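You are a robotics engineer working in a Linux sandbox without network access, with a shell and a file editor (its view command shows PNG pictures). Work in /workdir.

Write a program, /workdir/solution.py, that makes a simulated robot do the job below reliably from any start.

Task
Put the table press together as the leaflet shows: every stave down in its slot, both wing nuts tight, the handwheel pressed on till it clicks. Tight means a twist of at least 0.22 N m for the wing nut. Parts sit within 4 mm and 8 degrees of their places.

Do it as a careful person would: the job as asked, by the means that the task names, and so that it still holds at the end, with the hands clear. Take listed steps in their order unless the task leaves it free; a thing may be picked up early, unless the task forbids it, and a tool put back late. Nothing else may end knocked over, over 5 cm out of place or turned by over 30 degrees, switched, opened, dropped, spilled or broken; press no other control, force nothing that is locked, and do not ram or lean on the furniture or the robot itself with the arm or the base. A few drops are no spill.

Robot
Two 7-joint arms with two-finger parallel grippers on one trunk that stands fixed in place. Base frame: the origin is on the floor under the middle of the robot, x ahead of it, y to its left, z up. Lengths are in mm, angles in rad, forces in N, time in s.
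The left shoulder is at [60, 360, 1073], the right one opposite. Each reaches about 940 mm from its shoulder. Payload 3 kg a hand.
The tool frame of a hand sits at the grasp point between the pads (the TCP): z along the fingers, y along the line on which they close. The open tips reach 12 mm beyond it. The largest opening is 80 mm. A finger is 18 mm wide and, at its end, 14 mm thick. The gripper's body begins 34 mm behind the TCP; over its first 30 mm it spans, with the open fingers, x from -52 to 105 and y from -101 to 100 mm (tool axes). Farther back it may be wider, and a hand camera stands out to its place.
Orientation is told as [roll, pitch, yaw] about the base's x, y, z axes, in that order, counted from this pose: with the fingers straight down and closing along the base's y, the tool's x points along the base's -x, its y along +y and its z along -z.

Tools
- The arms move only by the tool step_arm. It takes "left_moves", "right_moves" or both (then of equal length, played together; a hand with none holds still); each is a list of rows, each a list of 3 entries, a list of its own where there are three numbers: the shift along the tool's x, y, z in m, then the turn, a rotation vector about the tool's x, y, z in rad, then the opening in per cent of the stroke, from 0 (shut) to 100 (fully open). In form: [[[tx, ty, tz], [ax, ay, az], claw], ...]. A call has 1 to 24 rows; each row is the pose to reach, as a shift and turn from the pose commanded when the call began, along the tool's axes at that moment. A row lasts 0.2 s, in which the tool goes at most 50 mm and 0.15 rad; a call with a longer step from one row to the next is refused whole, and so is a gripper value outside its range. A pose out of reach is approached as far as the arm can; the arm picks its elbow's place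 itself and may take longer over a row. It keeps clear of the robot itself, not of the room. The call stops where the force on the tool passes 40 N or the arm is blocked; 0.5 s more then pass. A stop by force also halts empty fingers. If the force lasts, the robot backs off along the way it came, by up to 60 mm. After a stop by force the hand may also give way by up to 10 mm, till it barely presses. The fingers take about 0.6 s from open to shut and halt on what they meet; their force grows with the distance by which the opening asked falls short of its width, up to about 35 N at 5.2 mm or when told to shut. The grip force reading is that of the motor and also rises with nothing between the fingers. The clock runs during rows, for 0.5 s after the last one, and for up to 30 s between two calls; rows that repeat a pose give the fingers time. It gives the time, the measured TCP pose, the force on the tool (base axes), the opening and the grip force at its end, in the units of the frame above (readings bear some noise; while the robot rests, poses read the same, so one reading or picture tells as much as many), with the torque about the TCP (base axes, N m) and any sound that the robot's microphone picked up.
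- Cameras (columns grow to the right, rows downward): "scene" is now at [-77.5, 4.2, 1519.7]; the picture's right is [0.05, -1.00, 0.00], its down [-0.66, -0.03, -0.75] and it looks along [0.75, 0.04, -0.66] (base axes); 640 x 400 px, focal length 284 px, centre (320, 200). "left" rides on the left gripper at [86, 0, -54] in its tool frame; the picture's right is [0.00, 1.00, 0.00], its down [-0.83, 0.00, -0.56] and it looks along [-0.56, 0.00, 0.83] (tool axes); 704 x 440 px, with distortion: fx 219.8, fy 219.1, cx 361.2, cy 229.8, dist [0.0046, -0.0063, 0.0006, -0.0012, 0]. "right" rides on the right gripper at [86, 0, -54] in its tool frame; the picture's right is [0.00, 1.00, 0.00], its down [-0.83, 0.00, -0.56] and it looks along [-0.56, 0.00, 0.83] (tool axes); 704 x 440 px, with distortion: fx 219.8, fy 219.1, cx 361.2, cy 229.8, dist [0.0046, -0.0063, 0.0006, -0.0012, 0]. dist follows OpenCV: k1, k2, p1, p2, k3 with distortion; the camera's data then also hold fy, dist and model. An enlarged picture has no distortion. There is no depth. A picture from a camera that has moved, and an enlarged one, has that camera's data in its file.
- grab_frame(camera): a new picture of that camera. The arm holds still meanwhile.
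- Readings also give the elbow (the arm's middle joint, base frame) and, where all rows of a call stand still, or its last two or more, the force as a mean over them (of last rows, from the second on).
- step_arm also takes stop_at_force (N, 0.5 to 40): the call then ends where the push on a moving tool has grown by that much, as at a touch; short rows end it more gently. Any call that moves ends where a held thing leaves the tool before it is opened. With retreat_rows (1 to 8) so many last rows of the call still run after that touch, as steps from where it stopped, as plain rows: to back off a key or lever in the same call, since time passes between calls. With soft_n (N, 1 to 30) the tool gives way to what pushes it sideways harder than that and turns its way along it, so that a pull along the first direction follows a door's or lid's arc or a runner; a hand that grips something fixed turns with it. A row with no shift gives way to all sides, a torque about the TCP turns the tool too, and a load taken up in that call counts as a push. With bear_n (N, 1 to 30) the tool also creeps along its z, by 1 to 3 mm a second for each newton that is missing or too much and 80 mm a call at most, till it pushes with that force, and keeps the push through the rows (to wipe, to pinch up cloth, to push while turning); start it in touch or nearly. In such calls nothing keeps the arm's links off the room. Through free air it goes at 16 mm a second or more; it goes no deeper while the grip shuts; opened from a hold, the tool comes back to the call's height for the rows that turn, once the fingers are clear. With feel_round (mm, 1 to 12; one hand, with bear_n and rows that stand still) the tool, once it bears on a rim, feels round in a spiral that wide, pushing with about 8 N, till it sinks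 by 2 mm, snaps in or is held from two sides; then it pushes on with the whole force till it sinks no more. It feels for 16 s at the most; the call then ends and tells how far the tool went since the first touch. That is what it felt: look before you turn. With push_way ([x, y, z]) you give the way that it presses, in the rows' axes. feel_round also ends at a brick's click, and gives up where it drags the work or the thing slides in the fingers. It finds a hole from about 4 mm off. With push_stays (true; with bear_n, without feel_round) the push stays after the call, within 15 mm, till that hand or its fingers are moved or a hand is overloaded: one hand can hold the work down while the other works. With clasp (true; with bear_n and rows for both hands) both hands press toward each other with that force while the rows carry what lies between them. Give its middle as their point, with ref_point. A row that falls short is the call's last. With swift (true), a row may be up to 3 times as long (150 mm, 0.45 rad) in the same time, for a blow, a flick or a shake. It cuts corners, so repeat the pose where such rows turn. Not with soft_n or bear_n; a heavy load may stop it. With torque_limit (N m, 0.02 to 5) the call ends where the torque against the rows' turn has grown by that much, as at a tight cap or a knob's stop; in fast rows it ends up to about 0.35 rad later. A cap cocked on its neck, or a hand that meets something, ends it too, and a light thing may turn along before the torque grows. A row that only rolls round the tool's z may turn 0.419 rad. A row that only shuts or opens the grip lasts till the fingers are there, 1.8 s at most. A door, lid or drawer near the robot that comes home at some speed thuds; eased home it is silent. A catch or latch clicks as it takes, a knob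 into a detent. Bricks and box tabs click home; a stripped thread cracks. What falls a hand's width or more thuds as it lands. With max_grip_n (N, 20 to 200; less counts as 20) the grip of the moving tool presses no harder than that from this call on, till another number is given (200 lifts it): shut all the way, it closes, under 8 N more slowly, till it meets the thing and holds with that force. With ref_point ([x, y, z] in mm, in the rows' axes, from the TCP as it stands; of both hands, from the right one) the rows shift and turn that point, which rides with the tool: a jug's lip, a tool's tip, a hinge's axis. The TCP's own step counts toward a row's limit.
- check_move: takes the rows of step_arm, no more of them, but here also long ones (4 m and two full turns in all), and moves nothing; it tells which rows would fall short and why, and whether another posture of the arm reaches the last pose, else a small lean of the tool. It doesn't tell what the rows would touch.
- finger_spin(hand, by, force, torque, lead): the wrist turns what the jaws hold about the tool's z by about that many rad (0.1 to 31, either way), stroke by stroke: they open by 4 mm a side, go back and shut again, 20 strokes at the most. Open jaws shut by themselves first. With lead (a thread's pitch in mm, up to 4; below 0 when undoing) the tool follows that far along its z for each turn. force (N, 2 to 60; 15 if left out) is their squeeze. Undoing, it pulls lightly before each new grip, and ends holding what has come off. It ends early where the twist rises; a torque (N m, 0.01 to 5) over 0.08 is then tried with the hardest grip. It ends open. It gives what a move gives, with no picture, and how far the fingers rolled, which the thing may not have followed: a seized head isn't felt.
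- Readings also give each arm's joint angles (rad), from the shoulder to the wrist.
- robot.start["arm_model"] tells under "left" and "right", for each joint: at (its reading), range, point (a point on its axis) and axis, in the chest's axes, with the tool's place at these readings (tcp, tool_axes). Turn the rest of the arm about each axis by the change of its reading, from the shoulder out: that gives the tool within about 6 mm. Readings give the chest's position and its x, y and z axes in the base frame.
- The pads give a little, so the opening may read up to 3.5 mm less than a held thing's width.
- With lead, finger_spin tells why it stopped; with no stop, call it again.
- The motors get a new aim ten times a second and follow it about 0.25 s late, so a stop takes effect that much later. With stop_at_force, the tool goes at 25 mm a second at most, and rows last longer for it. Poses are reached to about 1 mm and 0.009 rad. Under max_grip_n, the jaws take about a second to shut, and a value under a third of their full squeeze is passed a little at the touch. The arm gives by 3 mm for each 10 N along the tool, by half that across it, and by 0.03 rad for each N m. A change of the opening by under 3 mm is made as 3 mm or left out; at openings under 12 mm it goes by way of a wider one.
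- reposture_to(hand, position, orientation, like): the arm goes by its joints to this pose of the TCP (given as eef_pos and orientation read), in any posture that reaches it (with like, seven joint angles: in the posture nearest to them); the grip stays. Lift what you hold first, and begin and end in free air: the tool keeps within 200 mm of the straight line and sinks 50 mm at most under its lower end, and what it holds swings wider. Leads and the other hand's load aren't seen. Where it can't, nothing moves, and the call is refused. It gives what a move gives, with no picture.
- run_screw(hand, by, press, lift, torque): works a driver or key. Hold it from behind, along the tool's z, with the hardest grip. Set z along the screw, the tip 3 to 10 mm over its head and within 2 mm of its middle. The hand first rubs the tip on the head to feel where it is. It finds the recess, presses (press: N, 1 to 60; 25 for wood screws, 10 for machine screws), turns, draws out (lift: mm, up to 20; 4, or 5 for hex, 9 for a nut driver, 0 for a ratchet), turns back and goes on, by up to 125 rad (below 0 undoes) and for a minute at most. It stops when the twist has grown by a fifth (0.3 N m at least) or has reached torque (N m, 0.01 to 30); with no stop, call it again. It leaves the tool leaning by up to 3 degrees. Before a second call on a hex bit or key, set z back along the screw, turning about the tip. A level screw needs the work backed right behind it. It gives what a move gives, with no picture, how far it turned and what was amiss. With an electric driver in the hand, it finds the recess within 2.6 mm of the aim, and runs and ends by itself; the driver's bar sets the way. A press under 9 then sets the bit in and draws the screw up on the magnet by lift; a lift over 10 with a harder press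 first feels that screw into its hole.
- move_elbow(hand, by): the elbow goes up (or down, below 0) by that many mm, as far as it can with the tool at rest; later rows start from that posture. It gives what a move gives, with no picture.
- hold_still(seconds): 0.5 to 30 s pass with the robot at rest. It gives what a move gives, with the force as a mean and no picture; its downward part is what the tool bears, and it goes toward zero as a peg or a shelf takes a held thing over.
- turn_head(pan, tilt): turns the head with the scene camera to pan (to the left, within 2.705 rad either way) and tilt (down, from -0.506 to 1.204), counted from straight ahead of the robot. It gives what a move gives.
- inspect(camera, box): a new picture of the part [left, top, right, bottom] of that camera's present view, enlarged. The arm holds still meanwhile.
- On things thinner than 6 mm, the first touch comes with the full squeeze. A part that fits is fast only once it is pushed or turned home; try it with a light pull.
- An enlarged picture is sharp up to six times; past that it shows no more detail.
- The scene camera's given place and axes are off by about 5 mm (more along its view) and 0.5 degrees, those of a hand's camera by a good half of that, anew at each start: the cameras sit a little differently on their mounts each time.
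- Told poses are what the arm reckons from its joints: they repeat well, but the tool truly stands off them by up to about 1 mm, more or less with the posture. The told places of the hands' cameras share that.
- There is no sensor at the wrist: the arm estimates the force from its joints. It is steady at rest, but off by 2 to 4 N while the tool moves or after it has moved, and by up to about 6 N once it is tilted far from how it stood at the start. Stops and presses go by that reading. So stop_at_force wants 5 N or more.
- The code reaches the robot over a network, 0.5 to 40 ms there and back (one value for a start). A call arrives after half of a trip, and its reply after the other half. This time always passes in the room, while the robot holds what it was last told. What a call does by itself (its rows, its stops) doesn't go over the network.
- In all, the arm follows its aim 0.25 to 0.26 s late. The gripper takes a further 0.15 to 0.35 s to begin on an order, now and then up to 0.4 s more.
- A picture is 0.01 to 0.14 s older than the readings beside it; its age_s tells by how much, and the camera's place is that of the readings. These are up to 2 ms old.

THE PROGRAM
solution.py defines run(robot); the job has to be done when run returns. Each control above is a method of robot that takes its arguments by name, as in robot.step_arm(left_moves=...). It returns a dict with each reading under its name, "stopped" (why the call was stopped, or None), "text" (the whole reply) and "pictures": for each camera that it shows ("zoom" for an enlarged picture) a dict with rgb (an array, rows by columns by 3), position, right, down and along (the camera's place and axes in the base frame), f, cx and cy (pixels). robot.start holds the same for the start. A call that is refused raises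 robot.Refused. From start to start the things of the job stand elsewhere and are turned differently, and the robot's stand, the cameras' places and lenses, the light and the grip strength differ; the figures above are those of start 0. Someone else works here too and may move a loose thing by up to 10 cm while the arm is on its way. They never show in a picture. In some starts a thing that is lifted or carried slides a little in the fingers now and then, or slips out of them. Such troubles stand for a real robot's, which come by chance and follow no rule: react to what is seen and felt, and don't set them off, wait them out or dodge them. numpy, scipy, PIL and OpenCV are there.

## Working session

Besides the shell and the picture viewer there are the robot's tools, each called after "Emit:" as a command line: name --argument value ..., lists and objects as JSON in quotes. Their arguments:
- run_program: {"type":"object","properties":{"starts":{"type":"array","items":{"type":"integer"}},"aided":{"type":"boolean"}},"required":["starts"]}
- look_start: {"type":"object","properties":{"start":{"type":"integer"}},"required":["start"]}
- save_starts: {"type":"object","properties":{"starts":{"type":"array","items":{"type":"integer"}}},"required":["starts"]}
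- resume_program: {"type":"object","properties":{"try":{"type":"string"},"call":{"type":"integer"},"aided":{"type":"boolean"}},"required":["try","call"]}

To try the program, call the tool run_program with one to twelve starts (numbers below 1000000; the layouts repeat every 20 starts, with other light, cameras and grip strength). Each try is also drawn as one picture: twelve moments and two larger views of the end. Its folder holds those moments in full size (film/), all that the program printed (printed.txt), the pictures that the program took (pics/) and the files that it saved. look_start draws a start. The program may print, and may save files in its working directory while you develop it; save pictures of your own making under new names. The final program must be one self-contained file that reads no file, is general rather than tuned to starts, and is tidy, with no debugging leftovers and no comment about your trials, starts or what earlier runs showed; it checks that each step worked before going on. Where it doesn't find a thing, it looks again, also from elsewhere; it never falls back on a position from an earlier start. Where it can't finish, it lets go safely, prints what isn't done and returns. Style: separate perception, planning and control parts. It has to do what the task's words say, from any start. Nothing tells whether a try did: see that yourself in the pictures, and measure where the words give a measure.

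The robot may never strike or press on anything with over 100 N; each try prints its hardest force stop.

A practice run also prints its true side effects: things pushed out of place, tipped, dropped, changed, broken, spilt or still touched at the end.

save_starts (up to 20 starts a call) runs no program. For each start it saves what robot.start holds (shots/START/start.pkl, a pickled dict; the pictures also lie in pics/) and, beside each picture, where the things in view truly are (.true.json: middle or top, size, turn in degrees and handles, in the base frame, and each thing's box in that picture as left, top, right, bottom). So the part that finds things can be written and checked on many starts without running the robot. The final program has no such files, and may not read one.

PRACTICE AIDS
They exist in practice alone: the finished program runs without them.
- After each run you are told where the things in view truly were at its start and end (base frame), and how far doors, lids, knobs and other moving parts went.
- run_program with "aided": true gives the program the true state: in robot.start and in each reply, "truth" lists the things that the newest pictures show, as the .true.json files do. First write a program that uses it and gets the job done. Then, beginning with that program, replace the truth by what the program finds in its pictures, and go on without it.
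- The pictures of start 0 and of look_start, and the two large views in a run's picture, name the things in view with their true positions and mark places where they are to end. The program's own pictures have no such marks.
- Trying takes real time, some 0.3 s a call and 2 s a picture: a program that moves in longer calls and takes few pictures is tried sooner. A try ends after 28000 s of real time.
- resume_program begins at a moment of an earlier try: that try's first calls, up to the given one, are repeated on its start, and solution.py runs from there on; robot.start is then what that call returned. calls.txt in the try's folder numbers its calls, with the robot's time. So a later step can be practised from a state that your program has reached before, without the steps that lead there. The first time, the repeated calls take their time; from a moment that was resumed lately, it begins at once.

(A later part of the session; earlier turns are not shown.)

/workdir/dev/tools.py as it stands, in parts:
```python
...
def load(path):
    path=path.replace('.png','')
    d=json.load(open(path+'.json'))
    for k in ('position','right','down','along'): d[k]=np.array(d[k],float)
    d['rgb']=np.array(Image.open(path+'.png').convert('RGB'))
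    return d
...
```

View /workdir/runs/043_start211/film.png

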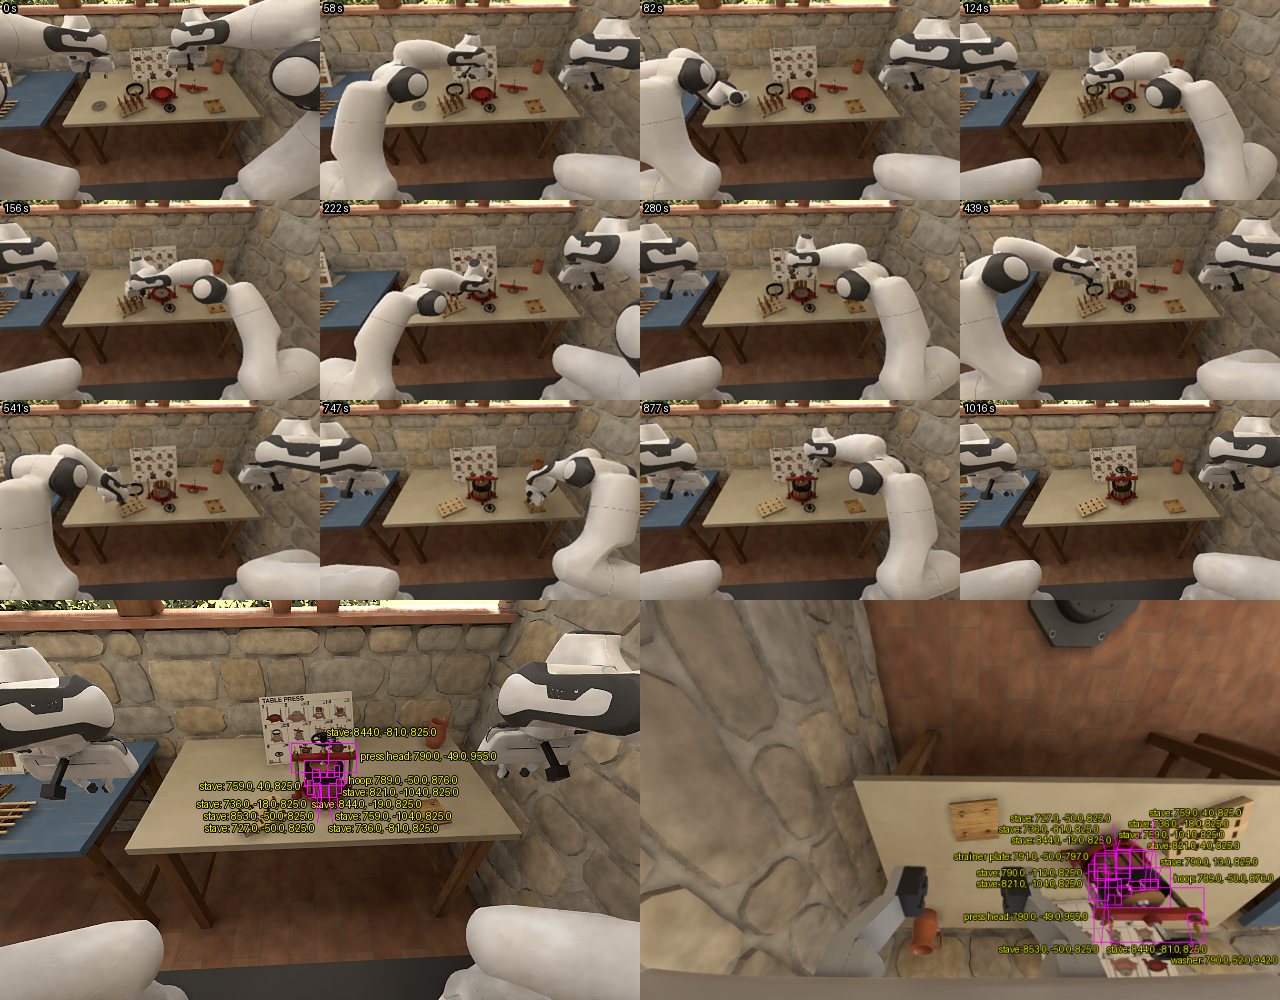

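```bash
cd /workdir && cat src/d_control.py
```

```text
# =============================================================================
# Control: the arms, the grippers and the cameras
# =============================================================================

class Setback(Exception):
    """A step didn't go as planned."""


PARKS = {"left": tool_pose((420, 470, 1120), 0), "right": tool_pose((420, -470, 1120), 0)}
READY = {"left": tool_pose((620, 430, 1100), 0), "right": tool_pose((620, -430, 1100), 0)}
USUAL_JOINTS = [0.0, 0.1, 0.0, 1.7, 0.0, 1.4, 0.0]
PECKS = 1.1 * np.array([
    [(0, 0), (1, 0), (-1, 0), (0, 1), (0, -1)],
    [(0, 0), (2, 0.7), (-2, -0.7), (2, -0.7), (-2, 0.7)],
    [(0, 2), (0, -2), (3.5, 0), (-3.5, 0), (0, 0)]])
CREEP, SLOW = 0.035, 0.1
FORK_OPENING, TWIST_WANTED = 23.0, 0.5


class Arm:
    """One arm with its gripper and its camera."""

    def __init__(self, body, side):
        self.body, self.side = body, side
        self.opening = 80.0
        self.mount = np.eye(4)
        self.bias = np.zeros(3)
        self.load = None
        self.aim = self.tool

    def reading(self, name):
        return np.array(self.body.reply[f"{self.side}_{name}"])

    @property
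    def tool(self):
        rotation = Rotation.from_euler("xyz", self.reading("orientation")).as_matrix() @ FINGERS_DOWN
        return pose(self.reading("eef_pos") + self.bias, rotation)

    @property
    def width(self):
        return float(self.reading("gripper_width"))

    @property
    def downward(self):
        return (-UP @ self.aim[:3, :3]).tolist()

    @property
    def holding(self):
        return bool(self.load) and abs(self.width - self.load.width) < 3

    @property
    def parked(self):
        return gap_between(self.aim, PARKS[self.side]) < 20

    @property
    def contorted(self):
        """Whether the elbow has drifted from over the line between shoulder and wrist, where the plans have it."""
        joints, shoulder = self.reading("joint angles"), SHOULDERS[self.side]
        across = unit(np.cross(wrist_of(self.side, self.aim)[0] - shoulder, UP))
        return abs(joints[0]) > 1.5 or abs(joints[2]) > 1.7 or abs(across @ (self.reading("elbow") - shoulder)) > 70

    def adopt(self, shift):
        """From now on adds a shift to this arm's own reckoning, so that both arms agree on where things are."""
        self.bias, self.aim = self.bias + shift, shifted(self.aim, shift)

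    def twist_about(self, point):
        """The torque on the tool about the upright line through this point, in N m."""
        lever = (self.tool[:3, 3] - point) / 1000
        return float((self.reading("torque") + np.cross(lever, self.reading("wrist_force")))[2])

    def look(self, points, things):
        if self.load:
            self.load.thing.at = self.tool @ self.load.grip
        picture = self.body.zoom(self.side, self.tool @ CAMERA_IN_TOOL, points)
        picture = dict(picture, position=picture["position"] + self.bias)
        return View(picture, self.mount, things + [Thing(fingers_shape(round(self.width)), self.tool)])

    def rows(self, poses):
        rows, turned = [], np.zeros(3)
        for step in inverse(self.aim) @ np.array(poses):
            short = Rotation.from_matrix(step[:3, :3]).as_rotvec()
            turned = min((short, short - 2 * math.pi * unit(short)), key=lambda way: np.linalg.norm(way - turned))
            rows.append([(step[:3, 3] / 1000).tolist(), turned.tolist(), self.opening / 0.8])
        return {f"{self.side}_moves": rows}

    def play(self, poses, **options):
        """Runs through the poses, a row each; tells whether it was stopped or fell short."""
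        while poses:
            count = next((k for k, p in enumerate(poses[:24]) if k and angle_between(self.aim, p) > 2.6), 24)
            rows, poses = poses[:count], poses[count:]
            reply = self.body.call("step_arm", **self.rows(rows), **options)
            short = any("out of reach" in key for key in reply)
            self.aim = self.tool if reply["stopped"] or short else rows[-1]
            if self.load and not self.holding:
                raise Setback(f"the {self.load.thing.shape.name} slipped out of the fingers")
            if reply["stopped"] or gap_between(self.aim, rows[-1]) + 100 * angle_between(self.aim, rows[-1]) > 8:
                return True
        return False

    def reaches(self, poses):
        poses = poses[::-math.ceil(len(poses) / 24)][::-1]
        return f"{self.side} hand would fall short" not in self.body.ask("check_move", **self.rows(poses))

    def glide(self, *corners, pace=1.0, **options):
        return self.play(sampled(self.side, [self.aim, *corners], 48 * pace, 0.14 * pace), **options)

    def move(self, *corners, pace=1.0, **options):
        """A glide that is to meet nothing; the reckoned aim is then drawn toward where the tool is read to be."""
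        if self.glide(*corners, pace=pace, **options):
            raise Setback(f"the {self.side} hand was stopped on its way")
        tool = self.tool
        far = gap_between(tool, self.aim) > 1.6 or angle_between(tool, self.aim) > 0.013
        self.aim = between(self.side, self.aim, tool, [1.0 if far else 0.2])[0]

    def obstacles(self, things):
        return others(things, self.load.thing) if self.load else things

    def follow_route(self, things, end):
        """Goes to a pose by a way that is free of the things; tells whether there was one."""
        room = Room(self.obstacles(things))
        for corners in room.routes(self.side, self.aim, end, max(self.opening, self.width), self.load):
            if self.reaches(sampled(self.side, [self.aim, *corners], 48, 0.14)):
                self.move(*corners)
                return True
        return False

    def get_ready(self, things):
        """Takes the arm's usual posture, high over its own side of the table."""
        ready = READY[self.side]
        if not self.parked and not self.follow_route(things, ready):
            self.rise(max(ready[2, 3] - self.aim[2, 3], 0))
            near = [thing for thing in self.obstacles(things) if thing.shape is not LEAFLET]
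            if lowest_point(self.aim, 80, self.load) < Room(near).balls[:, 2].max() + 60:
                return
        self.body.call("reposture_to", hand=self.side, position=ready[:3, 3].tolist(), orientation=[0, 0, 0],
                       like=USUAL_JOINTS)
        self.aim = self.tool

    def travel(self, things, end):
        if self.parked:
            self.get_ready(things)
        if not self.follow_route(things, end):
            self.get_ready(things)
            if not self.follow_route(things, end):
                raise Setback(f"the {self.side} hand finds no free way")

    def bring(self, point, target):
        """Shifts the tool so that a point of its frame comes as near to the target as the motors allow."""
        self.play([shifted(self.tool, target - carry(self.tool, point))] * 2)

    def set_opening(self, opening, **options):
        self.opening = float(np.clip(opening, 0, 80))
        self.play([self.aim], **options)

    def grasp(self, thing, tool, grip):
        """Comes down around a part and shuts the fingers on it; if they land on it, they try a little to the side."""
        for aside in (0, 4.5, -4.5):
            aimed = tool @ upright(y=aside)
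            if aside:
                self.move(raised(self.aim, 6), raised(aimed, (self.aim - aimed)[2, 3] + 6), pace=SLOW)
            if not self.glide(aimed, pace=SLOW, stop_at_force=12) or gap_between(self.tool, aimed) < 3.5:
                break
        else:
            raise Setback(f"the fingers met something beside the {thing.shape.name}")
        if aside:
            self.move(tool, pace=SLOW, stop_at_force=12)
        self.set_opening(0)
        if abs(self.width - grip.width + 0.6) > 2.5:
            self.set_opening(grip.opening)
            raise Setback(f"the fingers missed the {thing.shape.name}")
        short = carry(inverse(self.tool), tool[:3, 3]) * (1, 0, 1)
        self.load = Load(thing, shifted(inverse(grip.tool), short), self.width, grip.opening)

    def release(self, opening=None):
        load, self.load = self.load, None
        load.thing.at = self.tool @ load.grip
        self.set_opening(opening or load.opening)

    def rise(self, height):
        """Goes straight up, as far as the arm can, gently at first."""
        self.glide(raised(self.aim, min(height, 15)), pace=0.2)
        self.glide(raised(self.aim, max(height - 15, 0)), pace=0.5)

    def sink(self, depth, force=8):
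        """Creeps straight down until something pushes back; tells whether it did."""
        return self.glide(raised(self.tool, -depth), pace=CREEP, stop_at_force=force)

    def wiggle(self, width):
        """Rocks the tool to and fro in all directions while it presses down lightly."""
        top = self.tool
        self.play([pose(top[:3, 3] + width * math.sin(k * math.pi / 4) * turn("z", k * math.pi / 12)[:, 0] - 2 * UP,
                        turn("z", 0.01 * width * math.sin(1.1 * k)) @ top[:3, :3]) for k in range(24)])

    def height_over(self, goal):
        return (self.tool @ self.load.grip - goal.at)[2, 3]

    def feel_length(self, goal):
        """Sets a stave's foot on the rim of its slot, which tells how far it has slid in the fingers."""
        across = unit(goal.at[:3, 1] * (1, 1, 0))
        aside = 3.5 * across * math.copysign(1, across @ goal.at[:3, 2])
        above = raised(shifted(goal.at @ inverse(self.load.grip), aside), max(self.height_over(goal), 0) + goal.entry)
        self.move(raised(self.aim, (above - self.aim)[2, 3]), above, pace=0.2)
        if self.sink(self.height_over(goal) + 12):
            self.load.grip = self.load.grip @ upright(z=(goal.entry - self.height_over(goal)) / goal.at[2, 2])
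        self.move(raised(self.aim, 4), pace=SLOW)

    def insert(self, goal, pecks):
        """Lowers the load into its goal; where it meets an edge, it tries again a little to the side."""
        doubtful = 0 if self.load.slid else 1
        for count, peck in enumerate(pecks):
            if self.load.thing.shape is STAVE and count == doubtful:
                self.feel_length(goal)
            home = goal.at @ inverse(self.load.grip)
            across = unit(home[:3, 1] * (1, 1, 0))
            aside = peck @ (np.cross(across, UP), across) + (goal.entry + 3) * UP
            self.play([shifted(home, aside)] * 2)
            self.bring(self.load.grip[:3, 3], goal.at[:3, 3] + aside)
            self.sink(self.height_over(goal) + 7)
            if self.load.thing.shape is NUT and self.height_over(goal) > goal.slack / 2:
                self.play([self.aim] * 2, bear_n=8, feel_round=4, push_way=self.downward)
                self.aim = self.tool
            for width in (1.0, 1.6, 2.2):
                if goal.slack < self.height_over(goal) < goal.entry - 2:
                    self.wiggle(width)
                    self.sink(self.height_over(goal) + 7)
            if self.height_over(goal) <= max(goal.slack, goal.entry / 2):
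                return True
            self.glide(raised(self.aim, max(goal.entry - self.height_over(goal), 0) + 3), pace=SLOW)
        return False

    def shove(self, tool, shift):
        """Shut fingertips come down behind a part, or on it, and take it along."""
        self.glide(tool, pace=CREEP, stop_at_force=10)
        if gap_between(self.tool, tool) < 4.5:
            self.glide(shifted(tool, shift), pace=CREEP, stop_at_force=14)
            self.glide(shifted(self.aim, 2 * UP - 4 * unit(shift)), pace=SLOW)
        self.rise(45)

    def press_till_click(self):
        clicks = self.body.clicks
        for force in (20, 28, 36):
            self.sink(30, force)
            if self.body.clicks > clicks:
                return True
        return False

    def crank(self, poses):
        """Shut fingers go round a wing nut and push it along, till it stops them twice at the same place."""
        self.move(poses[0], pace=SLOW, stop_at_force=10)
        done, stops = 0, [-math.inf]
        while done < len(poses) and (len(stops) < 2 or stops[-1] - stops[-2] > 2):
            rows = poses[done:done + 20]
            if self.play(rows, stop_at_force=11):
                stops.append(done + int(np.argmin([gap_between(self.tool, row) for row in rows])))
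                done = max(stops[-1] - 3, 0)
                self.play(poses[done:stops[-1] + 1][::-1])
            else:
                done += len(rows)
        self.move(raised(self.aim, 30), pace=0.3)

    def twist(self, poses, centre):
        """Open fingers turn both wings of a nut, step by step; tells whether the twist got high enough."""
        self.move(poses[0], pace=SLOW, stop_at_force=10)
        twists = [self.twist_about(centre)]
        for k in range(1, len(poses)):
            self.play([poses[k]] * 2)
            twists.append(self.twist_about(centre))
            spread = self.width - FORK_OPENING
            tight = spread > 4.2 or k > 5 and np.mean(twists[-2:]) - np.mean(twists[:4]) >= TWIST_WANTED
            if tight:
                break
        self.play(poses[max(k - 5, 0):k][::-1])
        self.move(raised(self.aim, 35), pace=0.3)
        return tight


class Body:
    """The robot, with its latest readings."""

    def __init__(self, robot):
        self.robot = robot
        self.reply = dict(robot.start)
        self.arms = {side: Arm(self, side) for side in SHOULDERS}
        self.lenses = dict(robot.start["pictures"])
        self.scene_mount = np.eye(4)
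        self.clicks = 0

    def ask(self, name, **arguments):
        try:
            return getattr(self.robot, name)(**arguments)
        except self.robot.Refused as refusal:
            raise Setback(f"{name} was refused ({refusal})") from refusal

    def call(self, name, **arguments):
        reply = self.ask(name, **arguments)
        self.reply.update(reply)
        self.clicks += bool(re.search("snap|click", str(reply.get("heard"))))
        return reply

    def use(self, side, things):
        """Gives that arm in a good posture, with the other one out of the way."""
        for arm in self.arms.values():
            if arm.side != side and not arm.parked:
                arm.travel(things, PARKS[arm.side])
        if side and self.arms[side].contorted:
            self.arms[side].get_ready(things)
        return self.arms.get(side)

    def align_scene_camera(self, seen, true):
        """Corrects the way the scene camera looks, given points as it saw them and as they truly are."""
        told = camera_pose(self.lenses["scene"])
        rays = [unit(carry(inverse(told), np.array(points))) for points in (true, seen)]
        self.scene_mount = pose(rotation=Rotation.align_vectors(*rays)[0].as_matrix()) @ self.scene_mount

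    def look(self, points, things):
        picture = self.zoom("scene", camera_pose(self.lenses["scene"]), points)
        return View(picture, self.scene_mount, things)

    def zoom(self, camera, at, points):
        """An enlarged picture that shows these points, from a camera that stands at this pose."""
        lens = self.lenses[camera]
        size = np.array(lens["rgb"].shape[1::-1], float)
        seen = carry(inverse(at), points)
        pixels = seen[:, :2] / np.maximum(seen[:, 2:], 20) * lens["f"] + (lens["cx"], lens["cy"])
        low, high = np.clip(pixels.min(0), 0, size), np.clip(pixels.max(0), 0, size)
        half = size / 2 * np.clip(((high - low) / size).max(), 1 / 6, 0.9)
        middle = np.clip((low + high) / 2, half, size - half)
        box = np.round(np.r_[middle - half, middle + half]).astype(int).tolist()
        return self.call("inspect", camera=camera, box=box)["pictures"]["zoom"]
```

```bash
cd /workdir && ls runs/043_start211/pics | tail -24; grep -c . runs/043_start211/calls.txt; head -5 runs/043_start211/calls.txt; for s in 211 212 213 214 215 216 217 218 219 220; do echo "$s: $(grep -vE 's (step_arm|inspect|check_move|reposture_to)$' runs/043_start$s/calls.txt | head -5 | tr '\n' '|')  pics=$(ls runs/043_start$s/pics/*.png | wc -l)"; done; cat dev/pics.py
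```

```text
598_zoom.json
598_zoom.png
605_zoom.json
605_zoom.png
609_zoom.json
609_zoom.png
618_zoom.json
618_zoom.png
637_zoom.json
637_zoom.png
655_zoom.json
655_zoom.png
658_zoom.json
658_zoom.png
661_zoom.json
661_zoom.png
670_zoom.json
670_zoom.png
672_zoom.json
672_zoom.png
679_zoom.json
679_zoom.png
682_zoom.json
682_zoom.png
642
1 1.7 s step_arm
2 3.8 s step_arm
3 3.8 s inspect
4 3.9 s inspect
5 3.9 s inspect
211:   pics=126
212:   pics=153
213:   pics=127
214:   pics=154
215:   pics=124
216:   pics=128
217:   pics=138
218:   pics=144
219:   pics=133
220:   pics=138
"""python3 dev/pics.py COLS SCALE RUN:CALL ... -> /tmp/a.png (hand pictures turned upright)"""
import sys; sys.path.insert(0,'/workdir/dev')
from viz import *
ims=[]
for a in sys.argv[3:]:
    run,cs=a.split(':')
    for c in cs.split(','):
        p=picat(run,int(c)); im=p['rgb'] if p['position'][0]<0 else p['rgb'][::-1,::-1]
        im=im.copy(); cv2.putText(im,f'{run}:{c}',(4,20),0,0.6,(255,255,0),2); ims.append(im)
sheet(ims,cols=int(sys.argv[1]),s=float(sys.argv[2]))
```

```bash
cd /workdir && cat > /tmp/endsheet.py <<'EOF'
import sys, glob, json, cv2, numpy as np
run=sys.argv[1]; starts=sys.argv[2].split(','); out=sys.argv[3]
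rows=[]
for s in starts:
    d=f'/workdir/runs/{run}_start{s}'
    last=cv2.imread(sorted(glob.glob(d+'/film/*.png'))[-1])
    crop=cv2.resize(last[90:260,200:470],(350,220),interpolation=cv2.INTER_CUBIC)
    cv2.putText(crop,s,(4,20),0,0.7,(0,255,255),2)
    pics=sorted(glob.glob(d+'/pics/*_zoom.png'),key=lambda p:int(p.split('/')[-1].split('_')[0]))
    row=[crop]
    for p in (pics[-7],pics[-5],pics[-1]):
        im=cv2.imread(p)[::-1,::-1].copy(); im=cv2.resize(im,(350,220),interpolation=cv2.INTER_AREA)
        cv2.putText(im,p.split('/')[-1][:3],(4,20),0,0.6,(0,255,255),2); row.append(im)
    rows.append(np.hstack(row))
cv2.imwrite(out,np.vstack(rows))
EOF
python3 /tmp/endsheet.py 043 211,212,213,214,215 /tmp/e1.png; python3 /tmp/endsheet.py 043 216,217,218,219,220 /tmp/e2.png
```

```text
(no output)
```

View /tmp/e1.png

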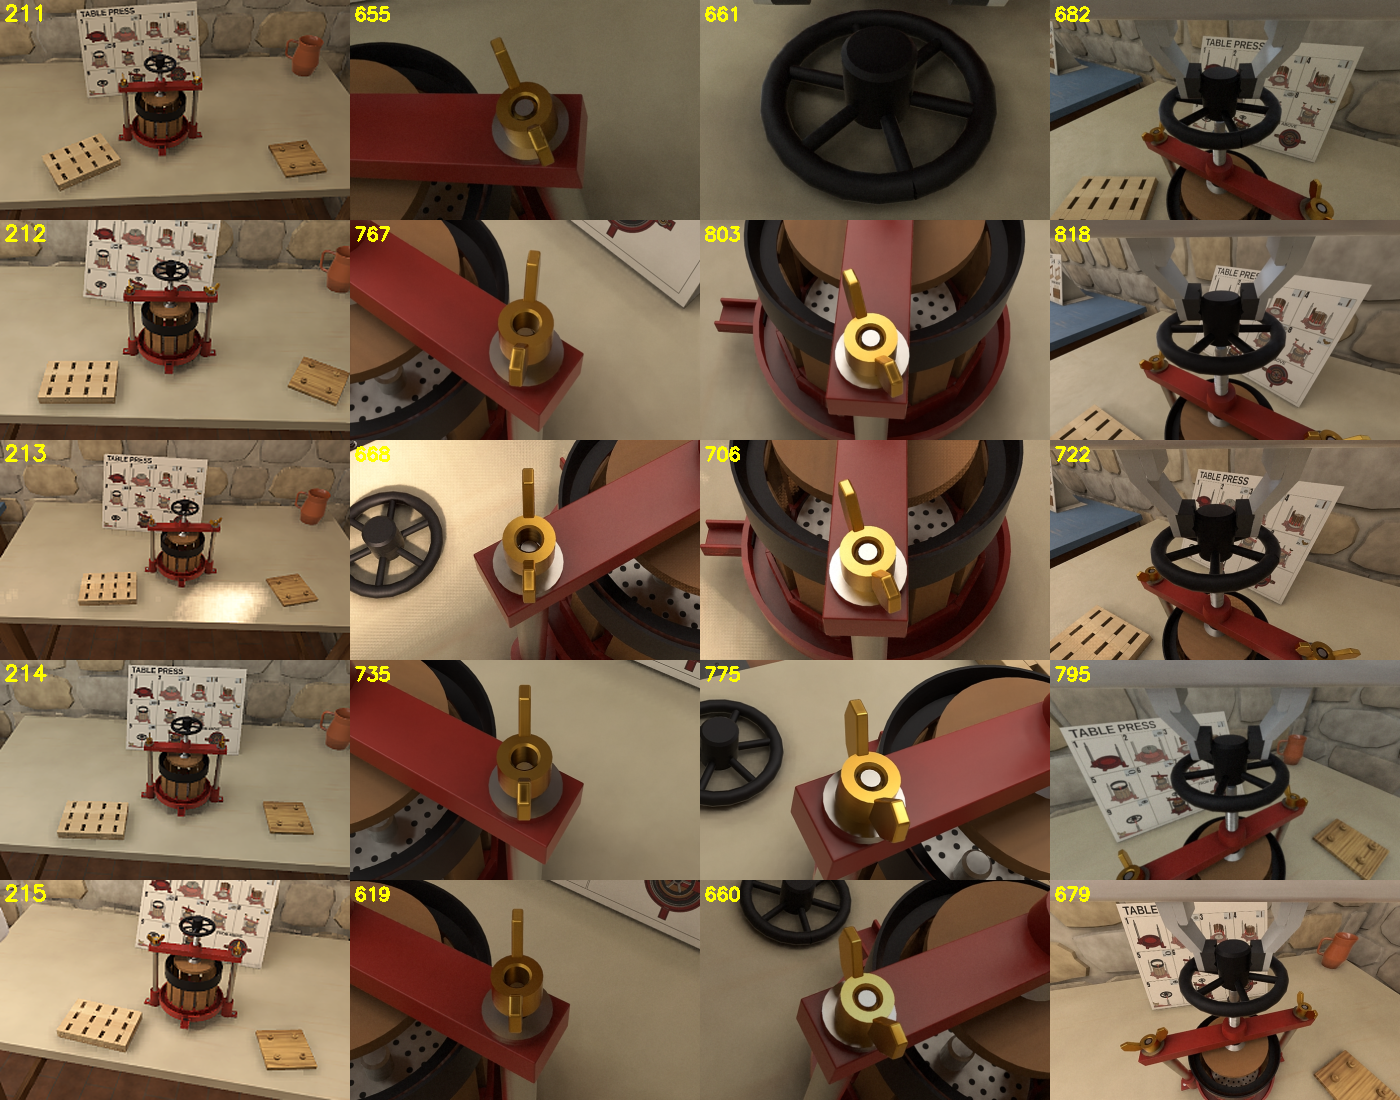

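View /tmp/e2.png

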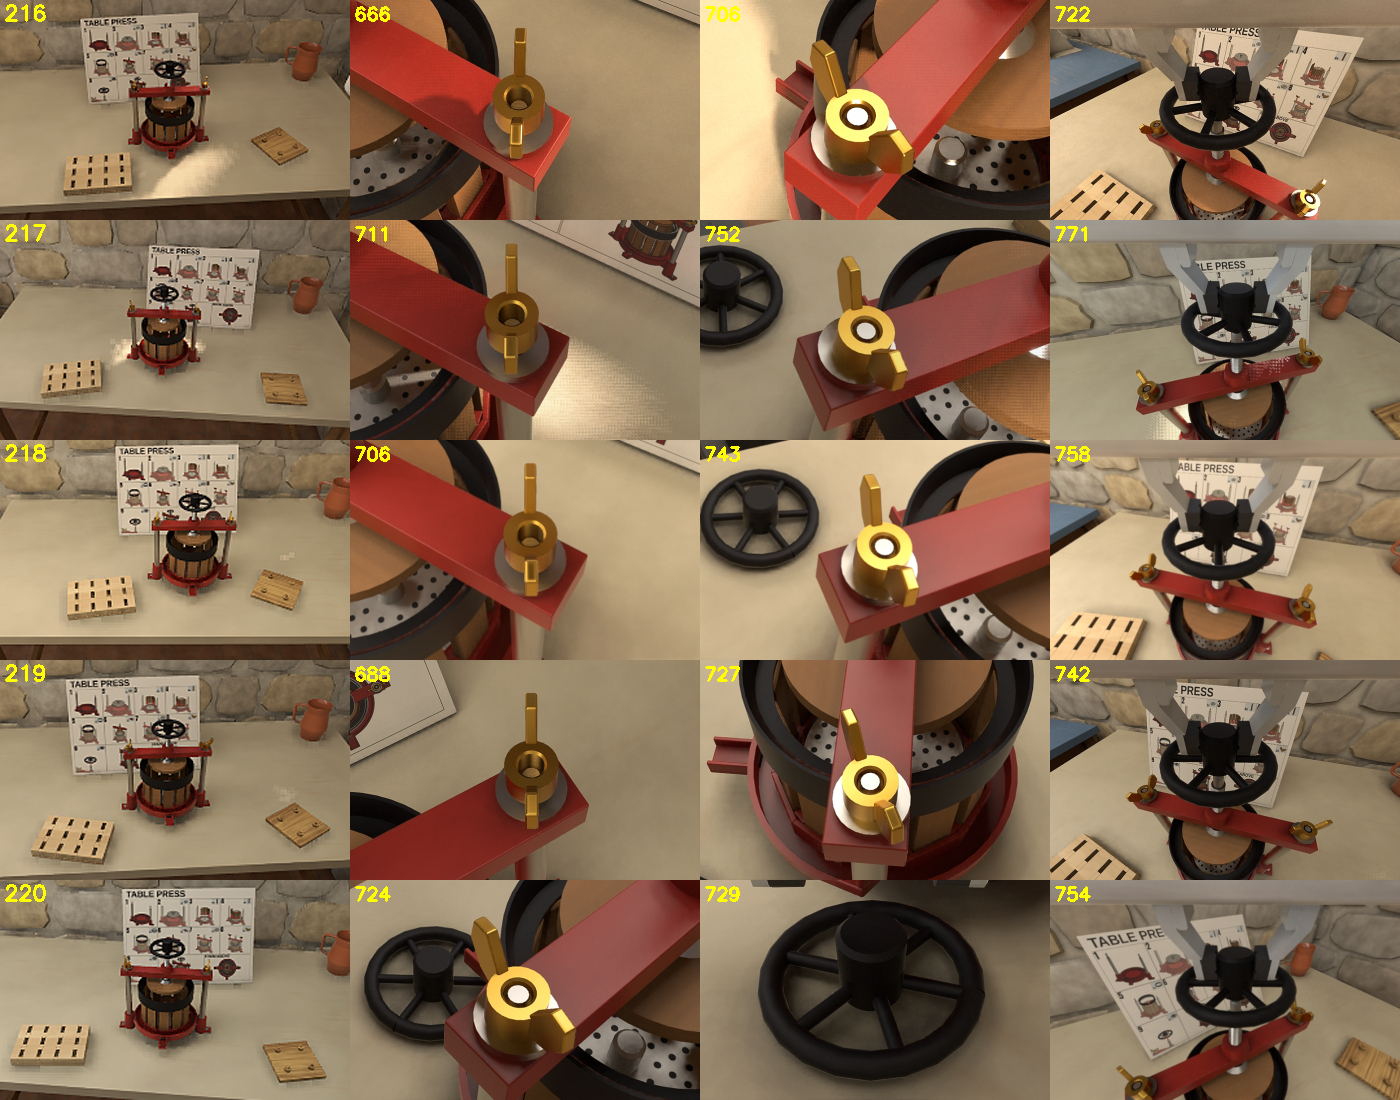

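```bash
cd /workdir && cat > /tmp/stock.py <<'EOF'
import sys, glob, json
for d in sorted(glob.glob(f'/workdir/runs/{sys.argv[1]}_start*')):
    ks=[]
    for p in glob.glob(d+'/pics/*_zoom.json'):
        j=json.load(open(p))
        if j['position'][0]<0: ks.append(int(p.split('/')[-1].split('_')[0]))
    print(d.split('/')[-1], sorted(ks))
EOF
python3 /tmp/stock.py 043
```

```text
043_start211 [3, 4, 5, 6]
043_start212 [3, 4, 5, 6, 468, 469, 470, 611, 612, 613, 626, 640]
043_start213 [3, 4, 5, 6]
043_start214 [3, 4, 5, 6, 516, 517, 518, 532, 545, 674, 675, 676, 692, 709]
043_start215 [3, 4, 5, 6]
043_start216 [3, 4, 5, 6]
043_start217 [3, 4, 5, 21, 469, 470, 471]
043_start218 [3, 4, 5, 6, 188, 189, 190, 208, 226]
043_start219 [3, 4, 5, 6, 513, 514, 515]
043_start220 [3, 4, 5, 6, 486, 487, 488]
```

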